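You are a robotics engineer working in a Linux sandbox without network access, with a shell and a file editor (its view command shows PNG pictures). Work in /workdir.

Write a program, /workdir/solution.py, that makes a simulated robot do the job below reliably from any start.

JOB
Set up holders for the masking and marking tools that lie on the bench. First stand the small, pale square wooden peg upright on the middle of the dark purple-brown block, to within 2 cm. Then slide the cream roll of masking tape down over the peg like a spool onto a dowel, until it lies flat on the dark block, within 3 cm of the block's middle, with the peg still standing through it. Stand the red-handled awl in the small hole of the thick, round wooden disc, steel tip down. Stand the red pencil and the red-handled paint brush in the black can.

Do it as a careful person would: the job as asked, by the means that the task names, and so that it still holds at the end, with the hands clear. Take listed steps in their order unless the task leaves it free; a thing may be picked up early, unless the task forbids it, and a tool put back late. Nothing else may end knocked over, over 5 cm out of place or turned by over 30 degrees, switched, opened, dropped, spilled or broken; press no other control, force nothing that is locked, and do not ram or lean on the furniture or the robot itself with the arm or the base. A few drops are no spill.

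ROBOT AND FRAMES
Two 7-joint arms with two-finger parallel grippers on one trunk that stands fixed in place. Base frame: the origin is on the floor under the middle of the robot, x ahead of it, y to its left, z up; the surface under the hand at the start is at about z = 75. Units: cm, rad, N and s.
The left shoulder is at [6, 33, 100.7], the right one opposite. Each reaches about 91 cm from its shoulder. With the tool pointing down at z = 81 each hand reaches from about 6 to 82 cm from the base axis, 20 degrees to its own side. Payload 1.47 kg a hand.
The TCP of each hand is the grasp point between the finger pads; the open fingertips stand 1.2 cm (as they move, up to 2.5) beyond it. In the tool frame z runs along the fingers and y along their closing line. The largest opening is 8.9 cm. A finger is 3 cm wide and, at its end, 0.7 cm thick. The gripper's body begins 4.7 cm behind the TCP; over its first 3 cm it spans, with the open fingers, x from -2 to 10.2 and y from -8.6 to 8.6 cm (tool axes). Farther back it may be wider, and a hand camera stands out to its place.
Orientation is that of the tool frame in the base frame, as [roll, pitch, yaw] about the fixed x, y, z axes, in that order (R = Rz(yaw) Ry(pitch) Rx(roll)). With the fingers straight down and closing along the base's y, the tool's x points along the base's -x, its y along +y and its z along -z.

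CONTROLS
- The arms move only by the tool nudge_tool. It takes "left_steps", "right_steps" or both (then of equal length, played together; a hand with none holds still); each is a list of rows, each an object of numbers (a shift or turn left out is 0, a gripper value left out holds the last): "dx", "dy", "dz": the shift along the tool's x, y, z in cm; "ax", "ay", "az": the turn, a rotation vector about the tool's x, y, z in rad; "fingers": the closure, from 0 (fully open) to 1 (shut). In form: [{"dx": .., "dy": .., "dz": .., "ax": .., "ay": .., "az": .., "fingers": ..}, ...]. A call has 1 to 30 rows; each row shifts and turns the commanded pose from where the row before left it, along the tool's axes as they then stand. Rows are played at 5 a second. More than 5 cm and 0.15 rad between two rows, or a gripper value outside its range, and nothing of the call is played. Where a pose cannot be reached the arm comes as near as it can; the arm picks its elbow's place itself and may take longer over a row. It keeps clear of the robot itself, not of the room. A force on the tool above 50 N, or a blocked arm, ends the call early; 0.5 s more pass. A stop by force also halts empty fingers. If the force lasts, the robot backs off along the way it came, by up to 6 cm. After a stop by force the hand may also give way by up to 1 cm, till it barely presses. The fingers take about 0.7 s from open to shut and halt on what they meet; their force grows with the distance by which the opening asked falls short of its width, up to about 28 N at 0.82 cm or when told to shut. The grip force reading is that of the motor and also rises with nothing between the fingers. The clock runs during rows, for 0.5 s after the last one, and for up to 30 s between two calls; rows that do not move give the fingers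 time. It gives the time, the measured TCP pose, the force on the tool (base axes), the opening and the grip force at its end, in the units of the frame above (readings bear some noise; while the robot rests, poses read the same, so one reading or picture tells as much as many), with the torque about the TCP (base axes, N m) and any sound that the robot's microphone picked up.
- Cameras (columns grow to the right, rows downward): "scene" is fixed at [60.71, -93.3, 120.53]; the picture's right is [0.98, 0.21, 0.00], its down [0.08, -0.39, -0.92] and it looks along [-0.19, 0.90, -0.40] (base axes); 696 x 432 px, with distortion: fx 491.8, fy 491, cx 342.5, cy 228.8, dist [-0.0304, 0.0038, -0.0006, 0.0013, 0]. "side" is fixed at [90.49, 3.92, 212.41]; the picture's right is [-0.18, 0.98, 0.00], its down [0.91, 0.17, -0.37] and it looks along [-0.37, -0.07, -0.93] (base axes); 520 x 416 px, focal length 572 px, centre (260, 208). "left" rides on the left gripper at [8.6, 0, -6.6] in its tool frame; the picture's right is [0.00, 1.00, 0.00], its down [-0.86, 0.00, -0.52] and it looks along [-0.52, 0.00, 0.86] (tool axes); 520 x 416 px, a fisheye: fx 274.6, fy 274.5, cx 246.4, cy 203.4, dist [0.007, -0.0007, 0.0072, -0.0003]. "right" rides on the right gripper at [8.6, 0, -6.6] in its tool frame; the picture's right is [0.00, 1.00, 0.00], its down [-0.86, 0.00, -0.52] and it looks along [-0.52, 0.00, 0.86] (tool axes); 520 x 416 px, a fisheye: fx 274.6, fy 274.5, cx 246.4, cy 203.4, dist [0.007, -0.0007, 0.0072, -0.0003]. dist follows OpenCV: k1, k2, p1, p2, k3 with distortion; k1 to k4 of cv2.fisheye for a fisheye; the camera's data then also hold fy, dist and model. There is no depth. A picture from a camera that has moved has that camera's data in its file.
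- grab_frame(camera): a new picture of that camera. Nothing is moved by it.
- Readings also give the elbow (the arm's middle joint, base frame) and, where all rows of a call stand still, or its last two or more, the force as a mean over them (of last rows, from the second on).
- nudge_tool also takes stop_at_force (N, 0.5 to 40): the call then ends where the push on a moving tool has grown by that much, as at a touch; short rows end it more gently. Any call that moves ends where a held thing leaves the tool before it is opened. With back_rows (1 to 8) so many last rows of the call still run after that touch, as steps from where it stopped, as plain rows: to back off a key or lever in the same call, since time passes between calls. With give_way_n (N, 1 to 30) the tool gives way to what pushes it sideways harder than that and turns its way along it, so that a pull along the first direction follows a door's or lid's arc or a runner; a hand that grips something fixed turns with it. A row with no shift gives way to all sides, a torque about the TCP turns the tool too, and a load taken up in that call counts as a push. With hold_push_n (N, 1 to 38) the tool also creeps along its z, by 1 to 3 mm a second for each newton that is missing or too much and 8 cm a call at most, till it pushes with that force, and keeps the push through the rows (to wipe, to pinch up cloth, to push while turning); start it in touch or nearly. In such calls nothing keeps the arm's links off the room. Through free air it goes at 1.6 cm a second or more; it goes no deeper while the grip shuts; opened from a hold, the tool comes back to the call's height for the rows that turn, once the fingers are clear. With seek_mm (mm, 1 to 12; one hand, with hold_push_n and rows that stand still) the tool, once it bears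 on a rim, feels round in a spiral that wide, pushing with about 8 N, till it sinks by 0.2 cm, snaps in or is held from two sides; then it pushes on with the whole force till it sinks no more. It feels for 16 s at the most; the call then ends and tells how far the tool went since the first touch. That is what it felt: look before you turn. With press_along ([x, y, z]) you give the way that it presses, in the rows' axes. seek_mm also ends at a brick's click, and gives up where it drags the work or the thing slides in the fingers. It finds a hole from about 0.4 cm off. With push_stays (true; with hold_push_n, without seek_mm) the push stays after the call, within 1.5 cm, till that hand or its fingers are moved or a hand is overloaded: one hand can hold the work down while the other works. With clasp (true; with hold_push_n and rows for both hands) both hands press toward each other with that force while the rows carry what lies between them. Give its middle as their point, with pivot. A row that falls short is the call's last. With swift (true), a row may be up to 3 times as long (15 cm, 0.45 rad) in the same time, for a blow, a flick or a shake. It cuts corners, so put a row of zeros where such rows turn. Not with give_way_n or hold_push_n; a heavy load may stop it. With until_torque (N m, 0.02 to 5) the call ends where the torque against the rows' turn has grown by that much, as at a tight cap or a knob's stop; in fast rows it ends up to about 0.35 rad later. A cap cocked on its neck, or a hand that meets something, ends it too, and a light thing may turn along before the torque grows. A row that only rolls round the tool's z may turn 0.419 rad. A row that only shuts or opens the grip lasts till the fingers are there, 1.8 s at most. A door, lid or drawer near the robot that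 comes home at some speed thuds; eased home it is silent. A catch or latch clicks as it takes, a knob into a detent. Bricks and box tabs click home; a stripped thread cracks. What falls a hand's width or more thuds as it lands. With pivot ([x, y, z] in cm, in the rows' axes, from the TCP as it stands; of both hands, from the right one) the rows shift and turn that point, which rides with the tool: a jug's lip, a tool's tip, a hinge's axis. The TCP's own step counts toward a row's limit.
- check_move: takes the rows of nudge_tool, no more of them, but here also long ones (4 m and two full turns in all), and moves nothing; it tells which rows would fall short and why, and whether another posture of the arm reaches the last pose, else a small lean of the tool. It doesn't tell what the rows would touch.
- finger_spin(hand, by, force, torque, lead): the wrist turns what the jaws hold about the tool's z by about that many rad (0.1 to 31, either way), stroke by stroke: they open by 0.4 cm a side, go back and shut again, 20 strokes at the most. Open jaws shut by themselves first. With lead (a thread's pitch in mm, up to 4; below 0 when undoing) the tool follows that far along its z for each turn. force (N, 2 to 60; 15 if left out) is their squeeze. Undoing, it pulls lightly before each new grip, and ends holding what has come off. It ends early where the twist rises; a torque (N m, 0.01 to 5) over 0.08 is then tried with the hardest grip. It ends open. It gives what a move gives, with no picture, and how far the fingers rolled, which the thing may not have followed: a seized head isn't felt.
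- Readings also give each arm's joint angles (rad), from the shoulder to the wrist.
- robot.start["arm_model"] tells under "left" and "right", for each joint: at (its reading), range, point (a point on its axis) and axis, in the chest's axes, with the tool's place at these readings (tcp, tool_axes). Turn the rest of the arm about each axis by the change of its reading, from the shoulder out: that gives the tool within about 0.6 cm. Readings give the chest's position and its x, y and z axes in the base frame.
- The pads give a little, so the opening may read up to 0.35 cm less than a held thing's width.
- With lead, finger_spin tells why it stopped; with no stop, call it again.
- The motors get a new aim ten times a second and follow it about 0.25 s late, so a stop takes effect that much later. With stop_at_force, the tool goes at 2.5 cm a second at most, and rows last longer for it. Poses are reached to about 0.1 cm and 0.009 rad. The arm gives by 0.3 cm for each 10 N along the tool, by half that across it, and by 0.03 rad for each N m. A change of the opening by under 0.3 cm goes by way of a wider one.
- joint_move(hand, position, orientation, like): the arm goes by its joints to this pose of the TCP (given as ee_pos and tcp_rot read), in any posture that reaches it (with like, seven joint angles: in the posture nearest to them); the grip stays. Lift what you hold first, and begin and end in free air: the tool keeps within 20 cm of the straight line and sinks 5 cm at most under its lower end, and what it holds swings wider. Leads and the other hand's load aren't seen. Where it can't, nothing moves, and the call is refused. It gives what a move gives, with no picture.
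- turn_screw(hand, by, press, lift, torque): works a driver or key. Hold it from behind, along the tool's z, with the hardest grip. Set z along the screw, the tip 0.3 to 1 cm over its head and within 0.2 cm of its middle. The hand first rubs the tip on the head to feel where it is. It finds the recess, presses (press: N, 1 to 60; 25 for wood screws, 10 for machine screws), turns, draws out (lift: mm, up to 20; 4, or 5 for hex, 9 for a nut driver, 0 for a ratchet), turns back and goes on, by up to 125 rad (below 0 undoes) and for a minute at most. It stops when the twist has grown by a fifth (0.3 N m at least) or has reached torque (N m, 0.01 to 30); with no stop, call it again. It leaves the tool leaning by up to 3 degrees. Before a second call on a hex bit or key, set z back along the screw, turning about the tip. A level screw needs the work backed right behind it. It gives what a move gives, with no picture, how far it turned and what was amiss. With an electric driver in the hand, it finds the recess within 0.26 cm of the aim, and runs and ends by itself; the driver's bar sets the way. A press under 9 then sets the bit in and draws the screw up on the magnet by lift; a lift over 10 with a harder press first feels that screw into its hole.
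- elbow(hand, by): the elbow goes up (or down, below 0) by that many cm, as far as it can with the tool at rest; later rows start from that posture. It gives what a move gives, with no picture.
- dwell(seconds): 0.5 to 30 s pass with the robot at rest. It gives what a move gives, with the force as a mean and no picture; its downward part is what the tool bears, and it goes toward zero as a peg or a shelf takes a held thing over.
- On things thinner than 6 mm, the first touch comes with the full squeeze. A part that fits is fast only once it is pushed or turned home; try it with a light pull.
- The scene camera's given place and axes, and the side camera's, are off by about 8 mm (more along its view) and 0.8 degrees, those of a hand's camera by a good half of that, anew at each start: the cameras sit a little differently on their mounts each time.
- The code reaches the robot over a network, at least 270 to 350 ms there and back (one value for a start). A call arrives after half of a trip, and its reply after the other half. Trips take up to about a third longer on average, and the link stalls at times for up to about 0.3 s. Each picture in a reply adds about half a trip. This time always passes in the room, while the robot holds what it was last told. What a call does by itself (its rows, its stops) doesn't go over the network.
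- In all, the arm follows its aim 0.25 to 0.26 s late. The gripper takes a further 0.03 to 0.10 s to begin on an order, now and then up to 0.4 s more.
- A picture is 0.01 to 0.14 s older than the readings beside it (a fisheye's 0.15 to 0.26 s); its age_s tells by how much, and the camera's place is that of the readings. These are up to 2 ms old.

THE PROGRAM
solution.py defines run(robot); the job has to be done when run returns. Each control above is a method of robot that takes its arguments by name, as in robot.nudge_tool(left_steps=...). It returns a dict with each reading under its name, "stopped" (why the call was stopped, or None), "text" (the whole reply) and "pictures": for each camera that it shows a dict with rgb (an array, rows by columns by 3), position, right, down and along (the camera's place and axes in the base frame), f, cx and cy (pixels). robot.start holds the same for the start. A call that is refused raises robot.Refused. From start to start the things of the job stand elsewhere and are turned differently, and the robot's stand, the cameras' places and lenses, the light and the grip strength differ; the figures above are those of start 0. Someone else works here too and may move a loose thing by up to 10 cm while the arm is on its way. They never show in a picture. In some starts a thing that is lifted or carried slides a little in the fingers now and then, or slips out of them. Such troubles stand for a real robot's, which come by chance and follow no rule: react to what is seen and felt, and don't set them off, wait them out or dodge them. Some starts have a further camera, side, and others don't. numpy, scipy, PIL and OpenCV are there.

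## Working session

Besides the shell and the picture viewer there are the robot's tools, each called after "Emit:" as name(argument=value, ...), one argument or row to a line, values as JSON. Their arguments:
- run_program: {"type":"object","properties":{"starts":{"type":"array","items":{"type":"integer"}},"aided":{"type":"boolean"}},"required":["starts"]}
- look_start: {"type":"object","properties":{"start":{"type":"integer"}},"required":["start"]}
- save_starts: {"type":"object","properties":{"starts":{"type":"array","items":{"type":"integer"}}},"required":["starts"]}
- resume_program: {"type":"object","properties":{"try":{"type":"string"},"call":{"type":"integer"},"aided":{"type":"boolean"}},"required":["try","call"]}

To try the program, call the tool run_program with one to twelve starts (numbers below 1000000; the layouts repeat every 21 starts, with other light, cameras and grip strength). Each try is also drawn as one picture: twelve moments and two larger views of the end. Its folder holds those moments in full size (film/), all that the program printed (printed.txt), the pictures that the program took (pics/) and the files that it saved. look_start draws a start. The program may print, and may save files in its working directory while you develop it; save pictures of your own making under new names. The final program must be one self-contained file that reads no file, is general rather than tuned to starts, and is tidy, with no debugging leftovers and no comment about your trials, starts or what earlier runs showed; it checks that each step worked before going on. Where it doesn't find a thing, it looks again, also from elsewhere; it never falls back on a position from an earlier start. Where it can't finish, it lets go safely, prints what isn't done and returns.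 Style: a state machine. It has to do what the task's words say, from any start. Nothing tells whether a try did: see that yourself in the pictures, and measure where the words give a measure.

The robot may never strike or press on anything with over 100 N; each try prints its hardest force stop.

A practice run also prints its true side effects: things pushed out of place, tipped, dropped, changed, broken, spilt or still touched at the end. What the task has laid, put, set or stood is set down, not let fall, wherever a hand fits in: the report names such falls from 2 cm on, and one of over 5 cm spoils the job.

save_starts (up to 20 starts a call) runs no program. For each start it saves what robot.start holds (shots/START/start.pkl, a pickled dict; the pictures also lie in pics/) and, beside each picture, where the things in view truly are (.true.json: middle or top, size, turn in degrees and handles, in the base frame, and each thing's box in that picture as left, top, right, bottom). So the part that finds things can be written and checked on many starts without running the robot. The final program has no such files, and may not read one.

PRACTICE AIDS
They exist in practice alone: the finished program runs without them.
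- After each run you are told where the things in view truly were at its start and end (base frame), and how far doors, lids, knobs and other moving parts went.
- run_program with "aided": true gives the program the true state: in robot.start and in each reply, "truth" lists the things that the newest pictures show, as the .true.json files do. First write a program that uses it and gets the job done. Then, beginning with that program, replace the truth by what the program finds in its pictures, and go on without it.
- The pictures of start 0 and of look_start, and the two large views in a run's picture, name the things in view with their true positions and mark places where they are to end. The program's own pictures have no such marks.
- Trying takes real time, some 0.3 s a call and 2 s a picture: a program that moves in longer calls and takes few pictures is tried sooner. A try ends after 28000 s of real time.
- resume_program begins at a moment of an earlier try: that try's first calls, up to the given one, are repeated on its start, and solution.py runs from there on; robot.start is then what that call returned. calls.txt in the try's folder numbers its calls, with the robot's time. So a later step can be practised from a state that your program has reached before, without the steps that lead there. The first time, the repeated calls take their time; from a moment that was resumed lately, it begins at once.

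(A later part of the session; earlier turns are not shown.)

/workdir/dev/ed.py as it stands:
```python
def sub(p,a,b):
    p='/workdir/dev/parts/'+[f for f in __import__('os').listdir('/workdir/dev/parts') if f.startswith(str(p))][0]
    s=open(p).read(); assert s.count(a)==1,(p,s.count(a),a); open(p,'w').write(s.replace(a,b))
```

```bash
cd /workdir; cat dev/parts/90_job.py
```

```text
# --------------------------------------------------------------------------- the state machine

# Where the left camera looks down from, as (x, y, yaw in degrees); the right one mirrors it.
SURVEY_SPOTS = ((37, 7, 0), (35, 22, 40), (39, 37, 80), (53, 41, 125), (66, 34, 160),
                (66, 18, 160), (52, 14, 120), (50, 27, 100))
SURVEY_SHIFTS = ((0, 0), (3, 5), (-2, -3), (5, 0), (0, 8))  # one for each survey there may be
LOOKS = 4  # the most views for one inspection
TRIES_PER_THING = 14


class State(Enum):
    SURVEY = auto()
    CHOOSE = auto()
    APPROACH = auto()
    GRASP = auto()
    CARRY = auto()
    ALIGN = auto()
    LOWER = auto()
    RELEASE = auto()
    INSPECT = auto()
    RECOVER = auto()
    LET_GO = auto()
    FINISH = auto()
    END = auto()


class Job:
    """Each state is a method that returns the next state; a Setback leads to RECOVER."""

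    def __init__(self, robot):
        self.body, self.bench = Body(robot), Bench()
        self.planner = Planner(self.body, self.bench)
        can, block, disc, tape, peg, brush, pencil, awl = self.bench.things
        first = StandPeg("stand the peg on the block", peg, block)
        self.steps = [first, ThreadTape("slide the tape over the peg", tape, first),
                      StandAwl("stand the awl in the disc", awl, disc),
                      StandPencil("stand the pencil in the can", pencil, can, brush),
                      StandBrush("stand the brush in the can", brush, can, pencil)]
        self.step, self.plan, self.way = first, None, None
        self.viewpoints = []  # from where the free hand has watched the present load
        self.unchecked = {}  # for each holder not seen since the last release, its latest step
        self.tries = Counter()
        self.surveys = 0

    def run(self):
        state = State.SURVEY
        while state is not State.END:
            try:
                state = getattr(self, state.name.lower())()
            except Setback as setback:
                print(f"{state.name}: {setback}")
                self.tries[self.step.thing] += 1
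                if state is State.FINISH:
                    state = State.END
                elif self.tries[self.step.thing] > TRIES_PER_THING + 6:
                    state = State.FINISH
                elif self.tries[self.step.thing] > TRIES_PER_THING + 3:
                    state = State.LET_GO
                else:
                    state = State.RECOVER
        undone = [step.words for step in self.steps if not self.is_done(step)]
        print("Not done: " + "; ".join(undone) if undone else "All done.")

    def is_done(self, step):
        held = self.body.load and self.body.load.thing is step.thing
        return step.is_known and not held and step.achieved()

    def may_begin(self, step):
        return not step.after or self.is_done(step.after)

    def look(self, side):
        return self.body.look(side, self.bench.pieces())

    def survey(self):
        """Look over the whole bench with both hands: calibrate, find the things, map the rest."""
        if self.surveys == len(SURVEY_SHIFTS):
            return State.CHOOSE
        spots = np.add(SURVEY_SPOTS, (*SURVEY_SHIFTS[self.surveys], 0))
        self.surveys += 1
        self.way, views = None, []
        for side in SIDES:
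            self.planner.park(other_side(side))
            self.body.set_opening(side, 0)
            sign = self.body.arms[side].sign
            for x, y, yaw in spots:
                tool = turn(Z, sign * yaw) @ POINTING_DOWN @ turn(Y, 23)
                tool[:3, 3] = (x, sign * y + 3 * (sign - 1), 114) - tool[:3, :3] @ CAMERA[:3, 3]
                if self.planner.go_to_any(side, tool[None], np.zeros(1)):
                    views.append(self.look(side))
        self.body.mountings = calibrate(views)
        for view in views:
            view.mount(self.body.mountings[view.side])
        self.find_all(views)
        self.bench.map_clutter(height_map(views))
        return State.CHOOSE

    def find_all(self, views):
        """Find anew all things but those of finished steps."""
        settled = [thing for step in self.steps if self.is_done(step)
                   for thing in (step.thing, step.holder)]
        wanted = [thing for thing in self.bench.things if thing not in settled]
        for thing in wanted:
            thing.pose = None
        for thing in wanted:
            step = next((step for step in self.steps if step.thing is thing), None)
            if not (self.bench.search(thing, views, [resting(thing.shape, BENCH)], WITHIN_REACH)
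                    or step and self.fit_in_place(step, views)
                    or self.bench.search_anyhow(thing, views, WITHIN_REACH)):
                print(f"The {thing.name} is not to be seen.")
            elif thing not in self.bench.first_sights:
                self.bench.first_sights[thing] = thing.pose, Matcher(thing.shape, views, [])

    def fit_in_place(self, step, views):
        """Fit a thing to where its step has brought it. Returns the score, or 0 if it is poor."""
        if step.place is None or step.holder and step.holder.pose is None:
            return 0
        matcher, guesses = self.bench.matcher(step.thing, views), step.guesses()
        pose, score = max((matcher.refine(guess, step.play, tries=200)
                           for guess in guesses[np.argsort(-matcher.score(guesses))[:4]]),
                          key=lambda fit: fit[1])
        if score < 0.7 * step.thing.sure:
            return 0
        step.thing.pose = pose
        return score

    def choose(self):
        """Plan the first step that is not done, or first move a thing that is in its way."""
        pending = [step for step in self.steps
                   if not self.is_done(step) and self.tries[step.thing] < TRIES_PER_THING]
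        if self.surveys < len(SURVEY_SHIFTS) and not all(step.is_known for step in pending):
            return State.SURVEY
        pending = [step for step in pending if step.is_known]
        ready = [step for step in pending if self.may_begin(step)]
        for holder in list(self.unchecked):
            if not ready or holder is ready[0].holder:
                self.step = self.unchecked.pop(holder)
                return State.INSPECT
        if not ready:
            return State.FINISH
        self.step, tape = ready[0], self.bench["tape"]
        self.tries[self.step.thing] += 1
        if isinstance(self.step, StandPeg) and self.step.is_covered_by(tape):
            self.step = SetAside(tape, self.bench)
        whim = 0.5 * (self.tries[ready[0].thing] - 1)
        self.plan = self.planner.transfer(self.step, whim)
        awkward = self.hemmed_in(pending[1:]) if self.plan else self.step.thing
        if awkward:
            aside = SetAside(awkward, self.bench)
            plan = self.planner.transfer(aside, whim)
            if plan:
                self.step, self.plan = aside, plan
        if self.plan:
            return State.APPROACH
        print(f"There seems to be no way to {self.step.words}.")
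        self.tries[ready[0].thing] += 4
        return State.SURVEY

    def hemmed_in(self, later_steps):
        """A thing of a later step that could no longer be picked up after the planned one."""
        thing = self.step.thing
        now, thing.pose = thing.pose, self.plan.outcome
        stuck = [step.thing for step in later_steps if step.thing is not thing
                 and distance_between(step.thing.pose, thing.pose) < 22
                 and not self.planner.can_pick(step)]
        thing.pose = now
        return stuck[0] if stuck else None

    def approach(self):
        """Come down to just over the thing, and look twice on the way for where it now is."""
        side, thing, self.way = self.plan.side, self.step.thing, None
        self.planner.park(other_side(side))
        self.body.set_opening(side, self.plan.hold.opening)
        self.way = self.planner.go(side, self.plan.options)
        if self.way is None:
            raise Setback(f"the {side} arm finds no free way to the {thing.name}")
        for close in (False, True):
            if close and self.body.glide(side, [self.way[1]], touch=5):
                raise Setback(f"the hand met something over the {thing.name}")
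            views, before = [self.look(side)], thing.pose
            if not self.bench.follow(thing, views) or has_moved(before, thing.pose):
                raise Setback(f"the {thing.name} is not where it was")
            self.bench.glance_over(views, thing)
            self.way = thing.pose @ inv(before) @ self.way
            if self.planner.hand_room(self.way, self.plan.hold.opening, thing) < -0.1:
                raise Setback(f"there is no room for the hand at the {thing.name}")
        return State.GRASP

    def grasp(self):
        """Go down on the thing, shut the fingers and lift it."""
        side, thing, goal = self.plan.side, self.step.thing, self.way[2]
        for step in self.steps:
            if step.thing is thing:
                step.place = None
        if self.body.glide(side, [raised(goal, 0.3)], 0.4, touch=4):
            raise Setback(f"the fingers met something at the {thing.name}")
        if not isinstance(thing.shape, Rod):
            self.body.glide(side, [goal], 0.4, touch=4)
        elif self.body.glide(side, [raised(goal, -0.3)], 0.08, touch=2.5):
            self.body.glide(side, [raised(self.body.tool(side), 0.1)])
        self.body.set_opening(side, 0)
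        self.body.load, self.viewpoints = Load(side, thing, inv(goal) @ thing.pose), []
        self.check_grip()
        self.body.glide(side, [self.way[1]], 0.8)
        self.body.glide(side, [self.way[0]])
        self.check_grip()
        return State.CARRY

    def holds_load(self):
        width = self.plan.hold.width
        return max(0.25, 0.6 * width - 0.3) < self.body.opening(self.plan.side) < width + 0.9

    def check_grip(self):
        if not self.holds_load():
            raise Setback(f"the {self.step.thing.name} is not between the fingers")

    def watch_load(self):
        """Look with both hands at how the load sits in the fingers. Returns the views."""
        load, views = self.body.load, [self.look(side) for side in SIDES]
        self.check_grip()
        if not self.bench.follow_held(load.thing, views, self.body.pads(load.side)):
            raise Setback(f"the {load.thing.name} cannot be made out in the hand")
        load.grip = inv(self.body.tool(load.side)) @ load.thing.pose
        return views

    def carry(self):
        """Bring the load to a hover over its place."""
        load, self.way = self.body.load, None
        self.planner.park(other_side(load.side))
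        ways = self.planner.place_ways(self.step, load, self.body.opening(load.side))
        options = self.planner.options(load.side, ways)
        self.way = options and self.planner.go(load.side, options)
        if self.way is None:
            words = self.step.words
            self.set_load_aside()
            raise Setback(f"with this grip there is no way to {words}")
        self.check_grip()
        self.step.place = self.way[2] @ load.grip
        return State.ALIGN

    def set_load_aside(self):
        self.step.place = None
        self.step = SetAside(self.body.load.thing, self.bench)

    def align(self):
        """Watch the load and its holder with both cameras until the one hangs over the other."""
        step, load = self.step, self.body.load
        guide, grip = step.guide and step.guide.pose, load.grip
        planned = self.way @ grip
        self.post_observer()
        for attempt in range(7):
            views = self.watch_load()
            if has_moved(grip, load.grip):
                raise Setback(f"the {load.thing.name} has slid in the fingers")
            moved = np.eye(4)
            if step.guide:
                self.check_holder(views, guide)
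                step.sharpen(views)
                moved = step.guide.pose @ inv(guide)
            self.way = moved @ planned @ inv(load.grip)
            step.place = moved @ planned[2]
            now, wanted = load.thing.cloud, placed(self.way[1], load.cloud)
            lowest = wanted[:, 2] < wanted[:, 2].min() + 1
            if attempt and norm((now - wanted)[lowest, :2].mean(0)) < step.aim * (1 + attempt / 5):
                return State.LOWER
            height = self.body.tool(load.side)[2, 3] - self.way[1][2, 3]
            if self.body.glide(load.side, [raised(self.way[1], max(height - 3, 0)), self.way[1]],
                               touch=5):
                raise Setback(f"the {load.thing.name} met something over its place")
        raise Setback(f"the {load.thing.name} does not come to hang over its place")

    def post_observer(self):
        """Have the free hand's camera watch the load's lower end, across the fingers if it can."""
        load, observer = self.body.load, other_side(self.body.load.side)
        across = self.body.tool(load.side)[:3, 1]
        focus = np.r_[load.thing.position[:2], load.thing.bottom - 3]
        if not self.planner.aim_camera(observer, focus,
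                                       lambda ways: 5 * (1 - np.abs(unit(ways * (1, 1, 0)) @ across))
                                       + 4 * ways[:, 2] ** 2,
                                       self.viewpoints[-3:], load.thing, self.step.guide):
            self.planner.shunned[load.side].append(self.body.joints(load.side))
        self.viewpoints.append((self.body.tool(observer) @ CAMERA)[:3, 3])

    def check_holder(self, views, expected):
        """See that the step's guide is where it is expected; else find it and what goes with it."""
        step = self.step
        if self.bench.follow(step.guide, views):
            if not has_moved(expected, step.guide.pose):
                return
        elif (not self.bench.search_anyhow(step.guide, views, around(step.guide.position, 22))
              and len(self.viewpoints) > 2):
            self.set_load_aside()
            step.guide.pose = None
            raise Setback(f"the {step.guide.name} is not to be seen")
        for earlier in self.steps_on(step.holder):
            if earlier.thing not in (step.thing, step.guide):
                self.bench.follow(earlier.thing, views)
        if step.holder is not step.guide:
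            self.bench.follow(step.holder, views)
        raise Setback(f"the {step.guide.name} is not where it was")

    def steps_on(self, holder):
        return [step for step in self.steps if step.holder is holder and step.place is not None
                and step.thing.pose is not None]

    def lower(self):
        """Go down until the load bears on something; that has to be at the expected height."""
        side, step, goal = self.plan.side, self.step, self.way[2]
        touched = (self.body.glide(side, [raised(goal, 0.7)], 0.3, touch=3)
                   or self.body.glide(side, [raised(goal, -0.7)], 0.1, touch=3))
        self.check_grip()
        if isinstance(step, StandAwl) and abs(step.foot[2] - step.holder.top) < 0.6:
            self.body.feel_for_hole(side)
        short = self.body.tool(side)[2, 3] - goal[2, 3]
        if short > step.slack:
            raise Setback(f"the {step.thing.name} stopped {short:.1f} cm over its place")
        if not touched:
            self.watch_load()
            if not step.achieved():
                raise Setback(f"the {step.thing.name} did not come to bear on anything")
        return State.RELEASE

    def release(self):
        """Open the fingers a little and draw the hand up."""
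        side = self.plan.side
        self.drop_load()
        self.body.set_opening(side, self.body.opening(side) + self.step.leeway)
        self.body.glide(side, [raised(self.body.tool(side), 2.5)], 0.4)
        self.rise(side)
        return State.INSPECT

    def drop_load(self):
        """Note that the hand is empty, and that what was done so far may have been disturbed."""
        self.body.load = None
        self.unchecked = {step.holder: step for step in self.steps if self.is_done(step)}

    def rise(self, side):
        """Go straight up to the height of the hover."""
        tool = self.body.tool(side)
        if self.way is not None and tool[2, 3] < self.way[0][2, 3] - 0.5:
            self.body.glide(side, [raised(tool, self.way[0][2, 3] - tool[2, 3])])

    def inspect(self):
        """Find out where the step's thing has come to be, and what else was put on its holder,
        looking from more and more sides."""
        step, views, self.way = self.step, [], None
        if step.thing.pose is None:
            return State.CHOOSE
        brought = step.holder and step.place is not None
        missing = self.steps_on(step.holder) if brought else [step]
        subjects = [other.thing for other in missing] + [step.holder if brought else None]
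        focus = np.r_[step.thing.position[:2], min(step.thing.position[2], BENCH + 8)]
        side = SIDES[int(focus[1] < 0)]
        self.planner.park(other_side(side))
        while missing and len(views) < LOOKS:
            self.planner.aim_camera(side, focus, lambda ways: 8 * np.abs(ways[:, 2] - 0.85),
                                    [view.eye for view in views], *subjects)
            views.append(self.look(side))
            if len(views) > 1:
                if brought:
                    self.bench.follow(step.holder, views)
                missing = [other for other in missing if not self.locate(other, views, focus)]
        for other in missing:
            other.thing.pose = None
        self.bench.glance_over(views, *subjects)
        if brought:
            self.unchecked.pop(step.holder, None)
            print(f"{step.words}: {'done' if self.is_done(step) else 'not done'}")
        return State.CHOOSE

    def locate(self, step, views, focus):
        """Whether a step's thing is found, in its place or else nearby. A weak match in its place
        first calls for more views."""
        score = self.fit_in_place(step, views)
        if score:
            return score > step.thing.sure or len(views) == LOOKS
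        return self.bench.search_anyhow(step.thing, views, around(focus, 28))

    def recover(self):
        """Get the hand clear, then go on with the load or look for the thing."""
        if not self.plan:
            return State.CHOOSE
        side, load = self.plan.side, self.body.load
        if load and not self.holds_load():
            self.drop_load()
            self.body.set_opening(side, max(self.plan.hold.opening, self.body.opening(side) + 1))
        self.rise(side)
        if not self.body.load:
            return State.INSPECT
        if self.tries[load.thing] > TRIES_PER_THING or not self.may_begin(self.step):
            self.set_load_aside()
        return State.CARRY

    def let_go(self):
        """As a last resort, lower what is held until it bears on something, and let go of it."""
        load = self.body.load
        if not load:
            return State.CHOOSE
        tool = self.body.tool(load.side)
        self.way = [tool]
        with suppress(Setback):
            self.body.glide(load.side, [raised(tool, BENCH - 1 - load.thing.bottom)], 0.4, touch=3)
        return State.RELEASE

    def finish(self):
        for side in SIDES:
            self.planner.park(side)
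        return State.END


def run(robot):
    Job(robot).run()
```

```bash
cd /workdir; bash dev/build.sh d; cat dev/build.sh; cat dev/debug.py; grep -A1 "no way" /tmp/mock1.txt | grep can | uniq
```

```text
#!/bin/bash
# build.sh [d|c]: d = install with debug layer, c = install clean
cd /workdir/dev; python3 - <<'Q'
import glob
open('sol.py','w').write('\n\n\n'.join(open(f).read().strip('\n') for f in sorted(glob.glob('parts/*.py')))+'\n')
Q
[ "$1" = d ] && cat sol.py debug.py > ../solution.py
[ "$1" = c ] && cp sol.py ../solution.py
python3 -m py_compile sol.py ../solution.py
# ================================================================ DEBUG LAYER (development only)
import pickle as _pickle, time as _time, os as _os, traceback as _tb, warnings as _w
_w.simplefilter('ignore')
_NAMES={'upright wood block':'peg','dark wood block':'block','masking tape':'tape','red-handled awl':'awl','bored round plinth':'disc','pencil':'pencil','black can':'can','paint brush':'brush'}
class _D: f=None; truth={}; calls=0; job=None; n=0; t=0
def _log(*a):
    if _D.f: print(f'[{_D.calls} {_D.t:.0f}s]',*a,file=_D.f,flush=True)
def _r(v,n=2): return (np.round(np.asarray(v,float),n)+0).tolist()
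def _err(thing,pose=None):
    pose=thing.pose if pose is None else pose
    if pose is None: return 'None'
    s=f'at {_r(pose[:3,3])} x{_r(pose[:3,0])}'
    if not isinstance(thing.shape,Rod): s+=f' z{_r(pose[:3,2])}'
    t=_D.truth.get(thing.name)
    if t: s+=f" | true{_D.calls-t['call']:+d} err {_r(pose[:3,3]-t['centre'])} yaw {t['yaw']} tilt {t['tilt']}"
    return s
class _Tap:
    def __init__(s,robot):
        s.robot,s.start,s.Refused=robot,robot.start,robot.Refused; s.last=robot.start
        s.out=open('rec.pkl','wb'); _pickle.dump(('start',{k:v for k,v in robot.start.items() if k!='pictures'}),s.out)
    def __getattr__(s,name):
        def call(**k):
            _D.calls+=1
            try: r=getattr(s.robot,name)(**k)
            except s.Refused as e:
                _log('REFUSED',name,str(e)[:300],_r(k.get('like',0),1),_r(k.get('position',0),0)); raise
            _D.t=r.get('time',_D.t)
            for t in r.get('truth') or []:
                if t['name'] in _NAMES: _D.truth[_NAMES[t['name']]]=dict(t,call=_D.calls)
            if name=='grab_frame':
                _D.pic=r['pictures'][k['camera']]
            else:
                s.last=r
                h=k.get('hand') or ('left' if 'left_steps' in k else 'right'); rows=k.get(h+'_steps',[])
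                extra=''
                if name=='joint_move' and 'like' in k: extra=f"dq {np.abs(np.array(r[h+'_joint angles'])-k['like']).max():.2f} q{_r(r[h+'_joint angles'],1)}"
                _log('  ',name[:5],h,len(rows),{a:b for a,b in k.items() if a not in('hand','left_steps','right_steps','position','orientation','like')} or '','p',_r(r[h+'_ee_pos']),'F',_r(r[h+'_wrist_force'],1),'w',r[h+'_grip_width'],extra,
                     ('STOP '+r['stopped']) if r['stopped'] else '', ('SEEK '+r['text'][:420].replace('\n',' | ')) if 'seek_mm' in k else '', ('SOUND '+str([l for l in r['text'].split('\n') if 'sound' in l.lower() or 'heard' in l.lower()])) if ('sound' in r['text'].lower() or 'heard' in r['text'].lower()) else '')
            _pickle.dump(('call',_D.calls,name,k,r),s.out); s.out.flush()
            return r
        return call
def _overlay(v,things,focus,size=260):
    im=np.clip(np.exp(v.logs)-10,0,255).astype(np.uint8)[...,::-1].copy(); zoom=2
    im=cv2.resize(im,None,fx=zoom,fy=zoom,interpolation=cv2.INTER_CUBIC)
    for t in things:
        m=Matcher(t.shape,[v],[placed(o.pose,p) for o in things if o is not t for p in o.shape.pieces])
        _,px,_,seen=m.outline(t.pose,*m.sights[0])
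        for p,s in zip(px,seen):
            cv2.circle(im,tuple(int(round(a*16)) for a in (p+.5)*zoom-.5),14,(0,255,0) if s else (255,0,0),-1,cv2.LINE_AA,4)
    c=np.clip((v.project(focus)+.5)*zoom,size,np.array(im.shape[1::-1])-size)
    return cv2.getRectSubPix(im,(2*size,2*size),tuple(float(a) for a in c))
def _snap(tag,views,thing,before=None):
    b=_D.job.bench; _D.n+=1; _os.makedirs('ov',exist_ok=True)
    load=_D.job.body.load
    _pickle.dump(('snap',_D.n,tag,[v.call for v in views],thing.name,before,{t.name:t.pose for t in b.things},dict(_D.job.body.mountings),load and (load.side,load.thing.name,load.grip),dict(_D.truth)),_D.tap.out)
    pose=thing.pose if thing.pose is not None else before
    if pose is not None and len(views)<=4:
        cv2.imwrite(f'ov/{_D.n:03d}_{_D.calls}_{tag}_{thing.name}.jpg',np.hstack([_overlay(v,b.others(),pose[:3,3]) for v in views]))
    return _D.n
def _wrap(cls,name,maker): setattr(cls,name,maker(getattr(cls,name)))
def _look(f):
    def g(s,*a):
        v=f(s,*a); v.call=_D.calls; return v
    return g
_wrap(Body,'look',_look)
def _refine(f):
    def g(s,*a,**k):
        r=f(s,*a,**k); _D.scores=getattr(_D,'scores',[])+[round(float(r[1]),2)]; return r
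    return g
_wrap(Matcher,'refine',_refine)
def _traced(tag,get):
    def maker(f):
        def g(s,*a,**k):
            thing,views=get(s,*a); before=thing.pose; outer=getattr(_D,'scores',[]); _D.scores=[]
            r=f(s,*a,**k); sc=_D.scores; _D.scores=outer+sc
            n=_snap(tag,views,thing,before)
            moved='' if before is None or thing.pose is None else f'moved {_r(thing.pose[:3,3]-before[:3,3])} {np.degrees(angle_between(before,thing.pose)):.1f}deg'
            _log(f' #{n}',tag,thing.name,r if tag!='locate' else round(float(r),2),sc if len(sc)<5 else (sc[0],sorted(sc)[-3:]),moved,_err(thing)); return r
        return g
    return maker
_wrap(Bench,'follow',_traced('follow',lambda s,t,v,*a:(t,v)))
_wrap(Bench,'search',_traced('search',lambda s,t,v,*a:(t,v)))
_wrap(Bench,'follow_held',_traced('grip',lambda s,t,v,*a:(t,v)))
_wrap(Job,'fit_in_place',_traced('locate',lambda s,st,v,*a:(st.thing,v)))
_tbh=tip_beside_hole
def tip_beside_hole(v,h):
    r=_tbh(v,h); _log('  tip',v.side,r and (_r(r[0]),round(r[1],2))); return r
def _aim(f):
    def g(s,side,focus,*a,**k):
        r=f(s,side,focus,*a,**k); e=(s.body.tool(side)@CAMERA)[:3,3]-focus
        _log(' aim',side,r,f'd {norm(e):.0f} dir {_r(unit(e))}'); return r
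    return g
_wrap(Planner,'aim_camera',_aim)
def _state(name):
    def maker(f):
        def g(s,*a):
            t=_time.process_time(); _log('==',name,s.step.words if s.step else '')
            try: r=f(s,*a)
            except Setback as e:
                _log('!! SETBACK',e); raise
            if name=='choose' and s.plan and r is State.APPROACH:
                p=s.plan; w=p.options.cheapest_from(s.body.joints(p.side))[0]; _log(f' plan {s.step.words}: {p.side} hold {p.hold.cost:.1f} cost {p.cost:.1f} open {p.hold.opening:.1f} z {_r(w[-1][:3,2])} room {s.planner.hand_room(w,p.hold.opening,s.step.thing):.1f}')
            if s.body.load and name in('grasp','align'):
                g_=s.body.load.grip; _log(' grip',_r(g_[:3,3]),'x',_r(g_[:3,0]),'z',_r(g_[:3,2]),'goal',_r(s.way[-1][:3,3]))
            if name=='survey': _pickle.dump(('map',s.bench.clutter.astype(np.float16),s.bench.flat),_D.tap.out)
            if _time.process_time()-t>3: _log(f' cpu {_time.process_time()-t:.0f}')
            return r
        return g
    return maker
for _s in State:
    if hasattr(Job,_s.name.lower()): _wrap(Job,_s.name.lower(),_state(_s.name.lower()))
def print(*a,**k):
    import builtins
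    if 'file' in k: return builtins.print(*a,**k)
    _log('PRINT',*a)
    if not str(a[0]).endswith(': done'): builtins.print(str(a[0])[:130])
def run(robot):
    _D.f=open('log.txt','w'); _D.tap=_Tap(robot); _D.job=Job(_D.tap)
    try: _D.job.run()
    except Exception:
        _log(_tb.format_exc()); print('CRASH '+_tb.format_exc()[-120:])
{'can': [[0.6, 0.8, -0.0], [58.5, -10.4, 81.0]], 'block': [[-0.2, -1.0, -0.0], [44.9, 11.7, 77.2]], 'disc': [[-0.7, -0.7, 0.0], [41.3, -38.4, 77.3]], 'tape': [[0.9, -0.5, 0.0], [50.9, 28.1, 76.3]], 'peg': [[0.0, -0.0, -1.0], [62.0, 25.2, 76.9]], 'brush': [[0.7, -0.7, 0.0], [56.9, -35.3, 75.6]], 'pencil': [[0.9, -0.3, -0.0], [62.7, -20.3, 75.4]], 'awl': [[0.6, -0.8, 0.0], [46.7, -9.6, 75.5]]}
{'can': [[0.6, 0.8, -0.0], [56.3, -19.0, 81.0]], 'block': [[-0.9, 0.4, -0.0], [52.7, 2.5, 77.2]], 'disc': [[-1.0, -0.3, 0.0], [42.4, -26.1, 77.3]], 'tape': [[-1.0, -0.2, -0.0], [40.2, 34.8, 76.3]], 'peg': [[-0.0, 0.0, -1.0], [67.0, 17.7, 76.9]], 'brush': [[-1.0, 0.1, 0.0], [55.0, -51.5, 75.6]], 'pencil': [[0.7, 0.7, -0.0], [46.0, -39.7, 75.4]], 'awl': [[-0.8, -0.5, 0.0], [59.6, -8.4, 75.5]]}
{'can': [[-0.9, 0.5, -0.0], [60.0, -9.2, 81.0]], 'block': [[-0.3, 0.9, 0.0], [25.2, 18.1, 77.2]], 'disc': [[1.0, 0.0, 0.0], [25.7, -9.6, 77.3]], 'tape': [[1.0, -0.0, -0.0], [27.8, 49.2, 76.3]], 'peg': [[-0.0, 0.0, -1.0], [37.8, 23.9, 76.9]], 'brush': [[0.6, -0.8, 0.0], [45.0, -44.8, 75.6]], 'pencil': [[-0.9, -0.4, 0.0], [57.6, -24.6, 75.4]], 'awl': [[-0.9, -0.5, 0.0], [46.2, -3.2, 75.5]]}
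```

```bash
cd /workdir/dev; kill -- -$(cat /tmp/bash_jobs.1000/e00c881fdfd5/pid); PYTHONPATH=. python3 - <<'Q'
from ed import sub
sub(80,'''    for (quarter, width), pitch, depth, gap in product(((0, 4.1), (90, 3.8)), (0, 25, -25, 50, -50),
                                                       (0, 1.2), (3.2, 1.6)):''','''    """From above or, to stand up a peg that lies, more from its side."""
    pitches = (0, 25, -25, 50, -50, 70, -70, 85, -85)
    for (quarter, width), pitch, depth, gap in product(((0, 4.1), (90, 3.8)), pitches, (0, 1.2),
                                                       (3.2, 1.6)):''')
Q
bash build.sh; P=2 timeout 550 python3 mock.py 1 226 227 230 229 | cut -c1-150
```

```text
#### 226 1
  stand the peg on the b left  hold 4.0 cost  7.1 room 2.8 t 2 obs True d27 el30 across 0.97 t2 | room 2.2
  slide the tape over th left  hold 0.0 cost  4.4 room 2.6 t 7 obs True d27 el30 across 0.96 t2 | room 0.9
  stand the awl in the d right hold 0.8 cost  3.0 room 4.3 t 3 obs True d27 el30 across 0.98 t3 | room 6.0
  stand the pencil in th right hold 1.8 cost  6.5 room 4.4 t 13 obs True d33 el30 across 0.74 t2 | room 1.3
  stand the brush in the right hold 0.8 cost  9.7 room 2.9 t 19 obs True d27 el30 across 0.97 t2 | room 0.9
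All done.
 time 120 travel 59 moves 64 joint room 0.31
#### 227 1
  stand the peg on the b left  hold 4.6 cost  6.7 room 3.6 t 2 obs True d27 el30 across 0.98 t3 | room 4.1
  slide the tape over th right hold 0.0 cost  4.9 room 19.7 t 7 obs True d40 el30 across 0.98 t2 | room 0.9
  stand the awl in the d right hold 0.8 cost  5.1 room 1.1 t 3 obs True d27 el30 across 0.97 t2 | room 3.8
  stand the pencil in th right hold 1.3 cost  5.9 room 4.0 t 26 obs True d33 el30 across 0.95 t2 | room 1.7
  stand the brush in the right hold 0.8 cost  8.3 room 3.9 t 21 obs True d27 el30 across 1.00 t2 | room 1.0
All done.
 time 140 travel 62 moves 69 joint room 0.37
#### 230 1
  stand the peg on the b right hold 4.0 cost  6.7 room 2.5 t 3 obs True d27 el30 across 0.87 t3 | room 3.0
  slide the tape over th left  hold 0.0 cost  5.7 room 12.5 t 7 obs True d27 el30 across 0.88 t3 | room 0.9
  stand the awl in the d right hold 0.8 cost  4.5 room 1.6 t 4 obs True d40 el60 across 0.97 t3 | room 6.0
  stand the pencil in th right hold 0.8 cost  5.4 room 1.8 t 11 obs True d27 el30 across 0.95 t3 | room 1.4
  stand the brush in the right hold 0.8 cost  9.1 room 13.0 t 21 obs True d27 el30 across 0.93 t3 | room 0.9
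All done.
 time 122 travel 56 moves 59 joint room 0.30
#### 229 1
  stand the peg on the b left  hold 4.6 cost  7.7 room 2.1 t 5 obs True d33 el30 across 0.91 t3 | room 3.1
  slide the tape over th left  hold 0.0 cost  6.3 room 1.3 t 7 obs True d27 el30 across 0.84 t3 | room 0.9
  stand the awl in the d right hold 0.8 cost  4.3 room 1.6 t 4 obs True d27 el30 across 0.97 t3 | room 6.0
  stand the pencil in th right hold 1.8 cost  6.1 room 5.8 t 16 obs True d27 el30 across 0.99 t3 | room 1.4
  stand the brush in the right hold 0.8 cost  7.1 room 4.3 t 19 obs True d27 el30 across 0.99 t1 | room 1.4
All done.
 time 120 travel 59 moves 65 joint room 0.39
```

```bash
cd /workdir; bash dev/build.sh d
```

```text
(no output)
```

Emit:
run_program(
  starts=[300,301,302,303,304,305,306,307,308,309,310,311],
  aided=false,
)

```text
start 300: the program ran to its end; ended at 534 s after 231 calls; force stops 0; side effects: none; picture: runs/013_start300/film.png
truly, at the start (base frame, cm): upright wood block middle [65.5, 6.4, 78.9], turned -32.0 degrees; dark wood block middle [42.1, 16.2, 77.2], turned 145.0 degrees; masking tape middle [48.0, 36.1, 76.2], turned 36.0 degrees; red-handled awl middle [52.5, -2.0, 75.4], turned -90.0 degrees; bored round plinth middle [37.6, -30.1, 77.3], turned 95.0 degrees; pencil middle [66.4, -20.7, 75.4], turned -177.0 degrees; black can middle [65.4, -10.9, 81.0], turned -5.0 degrees; paint brush middle [53.7, -32.8, 75.7], turned -125.0 degrees
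truly, at the end (base frame, cm): upright wood block middle [42.2, 16.3, 83.4], turned -30.0 degrees; dark wood block middle [42.1, 16.2, 77.2], turned 145.0 degrees; masking tape middle [42.9, 16.1, 80.7], turned -20.0 degrees; red-handled awl middle [37.7, -30.9, 84.0], turned -30.0 degrees; bored round plinth middle [37.6, -30.1, 77.3], turned 95.0 degrees; pencil middle [66.0, -10.2, 82.6], turned 84.0 degrees; black can middle [65.6, -11.0, 81.0], turned -7.0 degrees; paint brush middle [68.4, -11.8, 83.9], turned -177.0 degrees
truly, parts that move: kitchen scale tare button slides from 0 (shut) to 2 (open) mm: -0 at the start, -0 to -0 on the way, -0 at the end
APPROACH: the pencil is not where it was
All done.

start 301: the program ran to its end; ended at 506 s after 213 calls; force stops 0; side effects: none; picture: runs/013_start301/film.png
truly, at the start (base frame, cm): upright wood block middle [61.9, 0.9, 78.9], turned 170.0 degrees; dark wood block middle [40.4, 4.3, 77.2], turned 22.0 degrees; masking tape middle [31.1, 22.2, 76.2], turned -158.0 degrees; red-handled awl middle [47.5, -7.0, 75.4], turned -90.0 degrees; bored round plinth middle [43.8, -17.8, 77.3], turned 123.0 degrees; pencil middle [59.6, -50.1, 75.4], turned -152.0 degrees; black can middle [62.3, -30.2, 81.0], turned 72.0 degrees; paint brush middle [44.1, -46.5, 75.7], turned -98.0 degrees
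truly, at the end (base frame, cm): upright wood block middle [40.2, 4.3, 83.4], turned -179.0 degrees; dark wood block middle [40.4, 4.3, 77.2], turned 22.0 degrees; masking tape middle [40.9, 4.5, 80.7], turned -138.0 degrees; red-handled awl middle [44.1, -17.1, 84.0], turned -27.0 degrees; bored round plinth middle [43.8, -17.8, 77.3], turned 123.0 degrees; pencil middle [62.7, -29.6, 82.5], turned -113.0 degrees; black can middle [62.3, -30.2, 81.0], turned 72.0 degrees; paint brush middle [60.5, -27.1, 84.2], turned -59.0 degrees; wax cake middle [59.0, 46.0, 75.9], turned -90.0 degrees
truly, parts that move: kitchen scale tare button slides from 0 (shut) to 2 (open) mm: -0 at the start, -0 to -0 on the way, -0 at the end
All done.

start 302: the program ran to its end; ended at 588 s after 251 calls; force stops 0; side effects: none; picture: runs/013_start302/film.png
truly, at the start (base frame, cm): upright wood block middle [49.3, -1.1, 78.9], turned -148.0 degrees; dark wood block middle [50.9, 10.5, 77.2], turned -39.0 degrees; masking tape middle [42.4, 26.6, 76.2], turned 57.0 degrees; red-handled awl middle [52.5, -7.0, 75.4], turned -90.0 degrees; bored round plinth middle [47.6, -32.9, 77.3], turned -22.0 degrees; pencil middle [58.7, -32.1, 75.4], turned 77.0 degrees; black can middle [63.8, -16.5, 81.0], turned -11.0 degrees; paint brush middle [51.3, -45.5, 75.7], turned -7.0 degrees
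truly, at the end (base frame, cm): upright wood block middle [50.9, 10.6, 83.4], turned -136.0 degrees; dark wood block middle [50.9, 10.5, 77.2], turned -39.0 degrees; masking tape middle [51.5, 11.2, 80.7], turned 89.0 degrees; red-handled awl middle [47.9, -32.4, 84.0], turned 95.0 degrees; bored round plinth middle [47.6, -33.0, 77.3], turned -22.0 degrees; pencil middle [66.2, -16.8, 82.8], turned 102.0 degrees; black can middle [63.8, -16.5, 81.0], turned -10.0 degrees; paint brush middle [64.9, -16.2, 83.0], turned -178.0 degrees
truly, parts that move: kitchen scale tare button slides from 0 (shut) to 2 (open) mm: -0 at the start, -0 to -0 on the way, -0 at the end
APPROACH: the awl is not where it was
CARRY: the right arm did not arrive: stopped (right hand): the held thing left the tool; the commanded pose is now the measured on
All done.

start 303: the program ran to its end; ended at 511 s after 217 calls; force stops 0; side effects: none; picture: runs/013_start303/film.png
truly, at the start (base frame, cm): upright wood block middle [50.3, 24.2, 78.9], turned -120.0 degrees; dark wood block middle [53.0, 11.5, 77.2], turned 176.0 degrees; masking tape middle [31.5, 26.6, 76.2], turned -30.0 degrees; red-handled awl middle [47.5, -7.0, 75.4], turned -90.0 degrees; bored round plinth middle [34.2, -38.4, 77.3], turned -26.0 degrees; pencil middle [59.0, -39.9, 75.4], turned 69.0 degrees; black can middle [61.8, -17.7, 81.0], turned -180.0 degrees; paint brush middle [51.3, -36.0, 75.7], turned -83.0 degrees
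truly, at the end (base frame, cm): upright wood block middle [53.1, 11.5, 83.4], turned -134.0 degrees; dark wood block middle [53.0, 11.5, 77.2], turned 176.0 degrees; masking tape middle [52.6, 10.7, 80.7], turned -40.0 degrees; red-handled awl middle [33.9, -37.8, 84.0], turned -136.0 degrees; bored round plinth middle [34.2, -38.4, 77.3], turned -26.0 degrees; pencil middle [62.0, -18.4, 82.5], turned 125.0 degrees; black can middle [61.8, -17.7, 81.0], turned -180.0 degrees; paint brush middle [64.0, -15.5, 84.0], turned -146.0 degrees; wax cake middle [59.0, 46.0, 75.9], turned -90.0 degrees
truly, parts that move: kitchen scale tare button slides from 0 (shut) to 2 (open) mm: -0 at the start, -0 to -0 on the way, -0 at the end
All done.

start 304: the program ran to its end; ended at 504 s after 215 calls; force stops 0; side effects: none; picture: runs/013_start304/film.png
truly, at the start (base frame, cm): upright wood block middle [59.1, -2.5, 78.9], turned 102.0 degrees; dark wood block middle [38.4, 20.2, 77.2], turned -156.0 degrees; masking tape middle [43.3, 44.4, 76.2], turned 104.0 degrees; red-handled awl middle [47.5, -2.0, 75.4], turned -90.0 degrees; bored round plinth middle [30.1, -30.5, 77.3], turned 3.0 degrees; pencil middle [58.8, -30.3, 75.4], turned 12.0 degrees; black can middle [52.9, -14.8, 81.0], turned 111.0 degrees; paint brush middle [44.5, -49.5, 75.7], turned -30.0 degrees
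truly, at the end (base frame, cm): upright wood block middle [38.5, 20.2, 83.4], turned 134.0 degrees; dark wood block middle [38.4, 20.2, 77.2], turned -156.0 degrees; masking tape middle [39.1, 19.9, 80.7], turned 31.0 degrees; red-handled awl middle [30.4, -30.9, 84.1], turned -18.0 degrees; bored round plinth middle [30.1, -30.5, 77.3], turned 3.0 degrees; pencil middle [52.5, -12.8, 83.2], turned 103.0 degrees; black can middle [52.9, -14.8, 81.0], turned 111.0 degrees; paint brush middle [49.3, -15.0, 84.2], turned 1.0 degrees; wax cake middle [59.0, 51.0, 75.9], turned -90.0 degrees; wax tin lid middle [60.0, 38.0, 78.8], turned -90.0 degrees
truly, parts that move: kitchen scale tare button slides from 0 (shut) to 2 (open) mm: -0 at the start, -0 to -0 on the way, -0 at the end
All done.

start 305: the program ran to its end; ended at 551 s after 242 calls; force stops 0; side effects: none; picture: runs/013_start305/film.png
truly, at the start (base frame, cm): upright wood block middle [53.1, 2.9, 78.9], turned 127.0 degrees; dark wood block middle [30.0, 5.6, 77.2], turned 94.0 degrees; masking tape middle [43.7, 23.4, 76.2], turned 166.0 degrees; red-handled awl middle [47.5, -7.0, 75.4], turned -90.0 degrees; bored round plinth middle [41.7, -19.8, 77.3], turned 86.0 degrees; pencil middle [60.1, -34.0, 75.4], turned -173.0 degrees; black can middle [62.2, -21.3, 81.0], turned -103.0 degrees; paint brush middle [50.4, -49.1, 75.7], turned -39.0 degrees
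truly, at the end (base frame, cm): upright wood block middle [29.9, 5.7, 83.4], turned 150.0 degrees; dark wood block middle [30.0, 5.6, 77.2], turned 94.0 degrees; masking tape middle [30.9, 5.5, 80.7], turned 123.0 degrees; red-handled awl middle [41.6, -20.2, 84.1], turned -24.0 degrees; bored round plinth middle [41.7, -19.8, 77.3], turned 86.0 degrees; pencil middle [63.5, -20.2, 82.6], turned -76.0 degrees; black can middle [62.2, -21.3, 81.0], turned -103.0 degrees; paint brush middle [59.5, -23.0, 84.0], turned 38.0 degrees; wax cake middle [59.0, 46.0, 75.9], turned -90.0 degrees
truly, parts that move: kitchen scale tare button slides from 0 (shut) to 2 (open) mm: -0 at the start, -0 to -0 on the way, -0 at the end
ALIGN: the peg has slid in the fingers
LOWER: the awl stopped 1.6 cm over its place
ALIGN: the awl has slid in the fingers
All done.

start 306: the program ran to its end; ended at 517 s after 215 calls; force stops 0; side effects: none; picture: runs/013_start306/film.png
truly, at the start (base frame, cm): upright wood block middle [61.8, 19.9, 78.9], turned -147.0 degrees; dark wood block middle [51.4, 8.9, 77.2], turned 160.0 degrees; masking tape middle [41.3, 30.4, 76.2], turned 61.0 degrees; red-handled awl middle [42.5, -2.0, 75.4], turned -90.0 degrees; bored round plinth middle [29.4, -33.8, 77.3], turned 45.0 degrees; pencil middle [53.5, -29.2, 75.4], turned -8.0 degrees; black can middle [56.3, -16.2, 81.0], turned -98.0 degrees; paint brush middle [47.2, -41.6, 75.7], turned 48.0 degrees
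truly, at the end (base frame, cm): upright wood block middle [51.4, 8.8, 83.4], turned -164.0 degrees; dark wood block middle [51.4, 8.9, 77.2], turned 160.0 degrees; masking tape middle [51.5, 7.8, 80.7], turned 29.0 degrees; red-handled awl middle [28.9, -33.7, 84.1], turned -27.0 degrees; bored round plinth middle [29.4, -33.8, 77.3], turned 45.0 degrees; pencil middle [56.2, -14.2, 83.2], turned 90.0 degrees; black can middle [56.3, -16.2, 81.0], turned -98.0 degrees; paint brush middle [52.8, -15.6, 84.2], turned -11.0 degrees; wax cake middle [54.0, 51.0, 75.9], turned -90.0 degrees; wax tin lid middle [55.0, 38.0, 78.8], turned -90.0 degrees; wax tin middle [55.0, 38.0, 77.0], turned -90.0 degrees; kitchen scale tare button middle [57.4, -66.5, 76.9], slid to -0.0 (shut 0.0, open 0.2)
truly, parts that move: kitchen scale tare button slides from 0 (shut) to 2 (open) mm: -0 at the start, -0 to -0 on the way, -0 at the end
All done.

start 307: the program ran to its end; ended at 502 s after 215 calls; force stops 0; side effects: none; picture: runs/013_start307/film.png
truly, at the start (base frame, cm): upright wood block middle [38.4, 10.6, 78.9], turned 111.0 degrees; dark wood block middle [25.9, 5.9, 77.2], turned 21.0 degrees; masking tape middle [38.2, 31.7, 76.2], turned -54.0 degrees; red-handled awl middle [42.5, -2.0, 75.4], turned -90.0 degrees; bored round plinth middle [27.2, -20.6, 77.3], turned -167.0 degrees; pencil middle [71.4, -7.8, 75.4], turned 179.0 degrees; black can middle [46.1, -15.3, 81.0], turned -78.0 degrees; paint brush middle [46.1, -39.0, 75.7], turned 6.0 degrees
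truly, at the end (base frame, cm): upright wood block middle [25.8, 5.8, 83.4], turned 91.0 degrees; dark wood block middle [25.9, 5.9, 77.2], turned 20.0 degrees; masking tape middle [26.0, 6.5, 80.7], turned 17.0 degrees; red-handled awl middle [27.0, -20.5, 84.1], turned -120.0 degrees; bored round plinth middle [27.1, -20.6, 77.3], turned -167.0 degrees; pencil middle [44.3, -14.5, 83.1], turned 148.0 degrees; black can middle [46.1, -15.3, 81.0], turned -78.0 degrees; paint brush middle [45.0, -18.7, 84.2], turned 71.0 degrees; wax cake middle [54.0, 51.0, 75.9], turned -90.0 degrees; wax tin lid middle [55.0, 38.0, 78.8], turned -90.0 degrees; wax tin middle [55.0, 38.0, 77.0], turned -90.0 degrees; kitchen scale tare button middle [57.4, -66.5, 76.9], slid to -0.0 (shut 0.0, open 0.2)
truly, parts that move: kitchen scale tare button slides from 0 (shut) to 2 (open) mm: -0 at the start, -0 to -0 on the way, -0 at the end
All done.

start 308: the program ran to its end; ended at 508 s after 221 calls; force stops 0; side effects: none; picture: runs/013_start308/film.png
truly, at the start (base frame, cm): upright wood block middle [71.5, 30.3, 78.9], turned -89.0 degrees; dark wood block middle [36.4, 5.3, 77.2], turned 40.0 degrees; masking tape middle [60.7, 13.6, 76.2], turned 69.0 degrees; red-handled awl middle [52.5, -2.0, 75.4], turned -90.0 degrees; bored round plinth middle [38.0, -19.9, 77.3], turned 4.0 degrees; pencil middle [63.5, -34.6, 75.4], turned 36.0 degrees; black can middle [60.9, -10.7, 81.0], turned 3.0 degrees; paint brush middle [53.1, -50.9, 75.7], turned 14.0 degrees
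truly, at the end (base frame, cm): upright wood block middle [36.3, 5.5, 83.4], turned -134.0 degrees; dark wood block middle [36.4, 5.3, 77.2], turned 40.0 degrees; masking tape middle [37.0, 4.9, 80.7], turned 8.0 degrees; red-handled awl middle [37.7, -19.8, 84.1], turned -118.0 degrees; bored round plinth middle [38.0, -19.9, 77.3], turned 4.0 degrees; pencil middle [63.3, -11.3, 82.8], turned 98.0 degrees; black can middle [60.9, -10.7, 81.0], turned 3.0 degrees; paint brush middle [62.0, -10.7, 83.0], turned 171.0 degrees
truly, parts that move: kitchen scale tare button slides from 0 (shut) to 2 (open) mm: -0 at the start, -0 to -0 on the way, -0 at the end
All done.

start 309: the program ran to its end; ended at 555 s after 244 calls; force stops 0; side effects: none; picture: runs/013_start309/film.png
truly, at the start (base frame, cm): upright wood block middle [51.9, 32.8, 78.9], turned -171.0 degrees; dark wood block middle [31.9, 7.6, 77.2], turned 28.0 degrees; masking tape middle [35.9, 30.8, 76.2], turned 112.0 degrees; red-handled awl middle [47.5, 3.0, 75.4], turned -90.0 degrees; bored round plinth middle [32.1, -10.3, 77.3], turned -86.0 degrees; pencil middle [73.0, -20.1, 75.4], turned -23.0 degrees; black can middle [51.4, -5.5, 81.0], turned 102.0 degrees; paint brush middle [46.9, -24.3, 75.7], turned -36.0 degrees
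truly, at the end (base frame, cm): upright wood block middle [31.9, 7.4, 83.4], turned 151.0 degrees; dark wood block middle [31.8, 7.4, 77.2], turned 29.0 degrees; masking tape middle [32.7, 7.1, 80.7], turned 74.0 degrees; red-handled awl middle [32.0, -9.6, 84.0], turned -167.0 degrees; bored round plinth middle [32.1, -10.3, 77.3], turned -86.0 degrees; pencil middle [53.4, -4.0, 82.9], turned -73.0 degrees; black can middle [51.4, -5.5, 81.0], turned 102.0 degrees; paint brush middle [52.4, -5.1, 82.9], turned -154.0 degrees; wax tin lid middle [60.0, 43.0, 78.8], turned -90.0 degrees; wax cake middle [59.0, 56.0, 75.9], turned -90.0 degrees; wax tin middle [60.0, 43.0, 77.0], turned -90.0 degrees
truly, parts that move: kitchen scale tare button slides from 0 (shut) to 2 (open) mm: -0 at the start, -0 to -0 on the way, -0 at the end
ALIGN: the peg has slid in the fingers
CARRY: the left arm did not arrive: stopped (left hand): the held thing left the tool; the commanded pose is now the measured one
All done.

start 310: the program ran to its end; ended at 555 s after 237 calls; force stops 0; side effects: none; picture: runs/013_start310/film.png
truly, at the start (base frame, cm): upright wood block middle [60.5, 29.6, 78.9], turned -14.0 degrees; dark wood block middle [36.7, 7.7, 77.2], turned -119.0 degrees; masking tape middle [46.0, 26.1, 76.2], turned -164.0 degrees; red-handled awl middle [52.5, -2.0, 75.4], turned -90.0 degrees; bored round plinth middle [41.1, -31.3, 77.3], turned -29.0 degrees; pencil middle [69.1, -26.0, 75.4], turned 94.0 degrees; black can middle [58.3, -18.4, 81.0], turned 2.0 degrees; paint brush middle [56.9, -35.3, 75.7], turned 46.0 degrees; wax cake middle [64.0, 51.0, 75.9], turned -90.0 degrees
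truly, at the end (base frame, cm): upright wood block middle [36.6, 7.7, 83.4], turned -43.0 degrees; dark wood block middle [36.7, 7.7, 77.2], turned -119.0 degrees; masking tape middle [37.3, 7.1, 80.7], turned 138.0 degrees; red-handled awl middle [41.1, -32.1, 84.0], turned -15.0 degrees; bored round plinth middle [41.1, -31.3, 77.3], turned -29.0 degrees; pencil middle [60.5, -18.6, 82.8], turned 106.0 degrees; black can middle [58.3, -18.4, 81.0], turned 2.0 degrees; paint brush middle [59.4, -18.3, 83.1], turned 172.0 degrees
truly, parts that move: kitchen scale tare button slides from 0 (shut) to 2 (open) mm: -0 at the start, -0 to -0 on the way, -0 at the end
GRASP: the right hand was stopped: stopped in row 2 (right hand): the held thing left the tool; the commanded pose is now the meas
All done.

start 311: the program ran to its end; ended at 575 s after 247 calls; force stops 0; side effects: none; picture: runs/013_start311/film.png
truly, at the start (base frame, cm): upright wood block middle [70.1, 12.5, 78.9], turned 98.0 degrees; dark wood block middle [44.6, 5.8, 77.2], turned -177.0 degrees; masking tape middle [48.6, 30.2, 76.2], turned 43.0 degrees; red-handled awl middle [52.5, -7.0, 75.4], turned -90.0 degrees; bored round plinth middle [36.5, -24.5, 77.3], turned -159.0 degrees; pencil middle [52.4, -45.4, 75.4], turned 161.0 degrees; black can middle [56.0, -27.1, 81.0], turned 168.0 degrees; paint brush middle [46.8, -55.5, 75.7], turned -19.0 degrees; wax cake middle [64.0, 46.0, 75.9], turned -90.0 degrees; wax tin lid middle [65.0, 33.0, 78.8], turned -90.0 degrees; wax tin middle [65.0, 33.0, 77.0], turned -90.0 degrees
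truly, at the end (base frame, cm): upright wood block middle [44.6, 5.7, 83.4], turned 105.0 degrees; dark wood block middle [44.6, 5.8, 77.2], turned -177.0 degrees; masking tape middle [44.3, 6.7, 80.7], turned -5.0 degrees; red-handled awl middle [36.5, -23.8, 84.0], turned -157.0 degrees; bored round plinth middle [36.5, -24.5, 77.3], turned -159.0 degrees; pencil middle [57.2, -25.3, 82.8], turned -55.0 degrees; black can middle [56.0, -27.1, 81.0], turned 168.0 degrees; paint brush middle [57.1, -26.6, 83.0], turned -134.0 degrees
truly, parts that move: kitchen scale tare button slides from 0 (shut) to 2 (open) mm: -0 at the start, -0 to -0 on the way, -0 at the end
GRASP: the right hand was stopped: stopped in row 7 (right hand): the held thing left the tool; the commanded pose is now the meas
All done.
```

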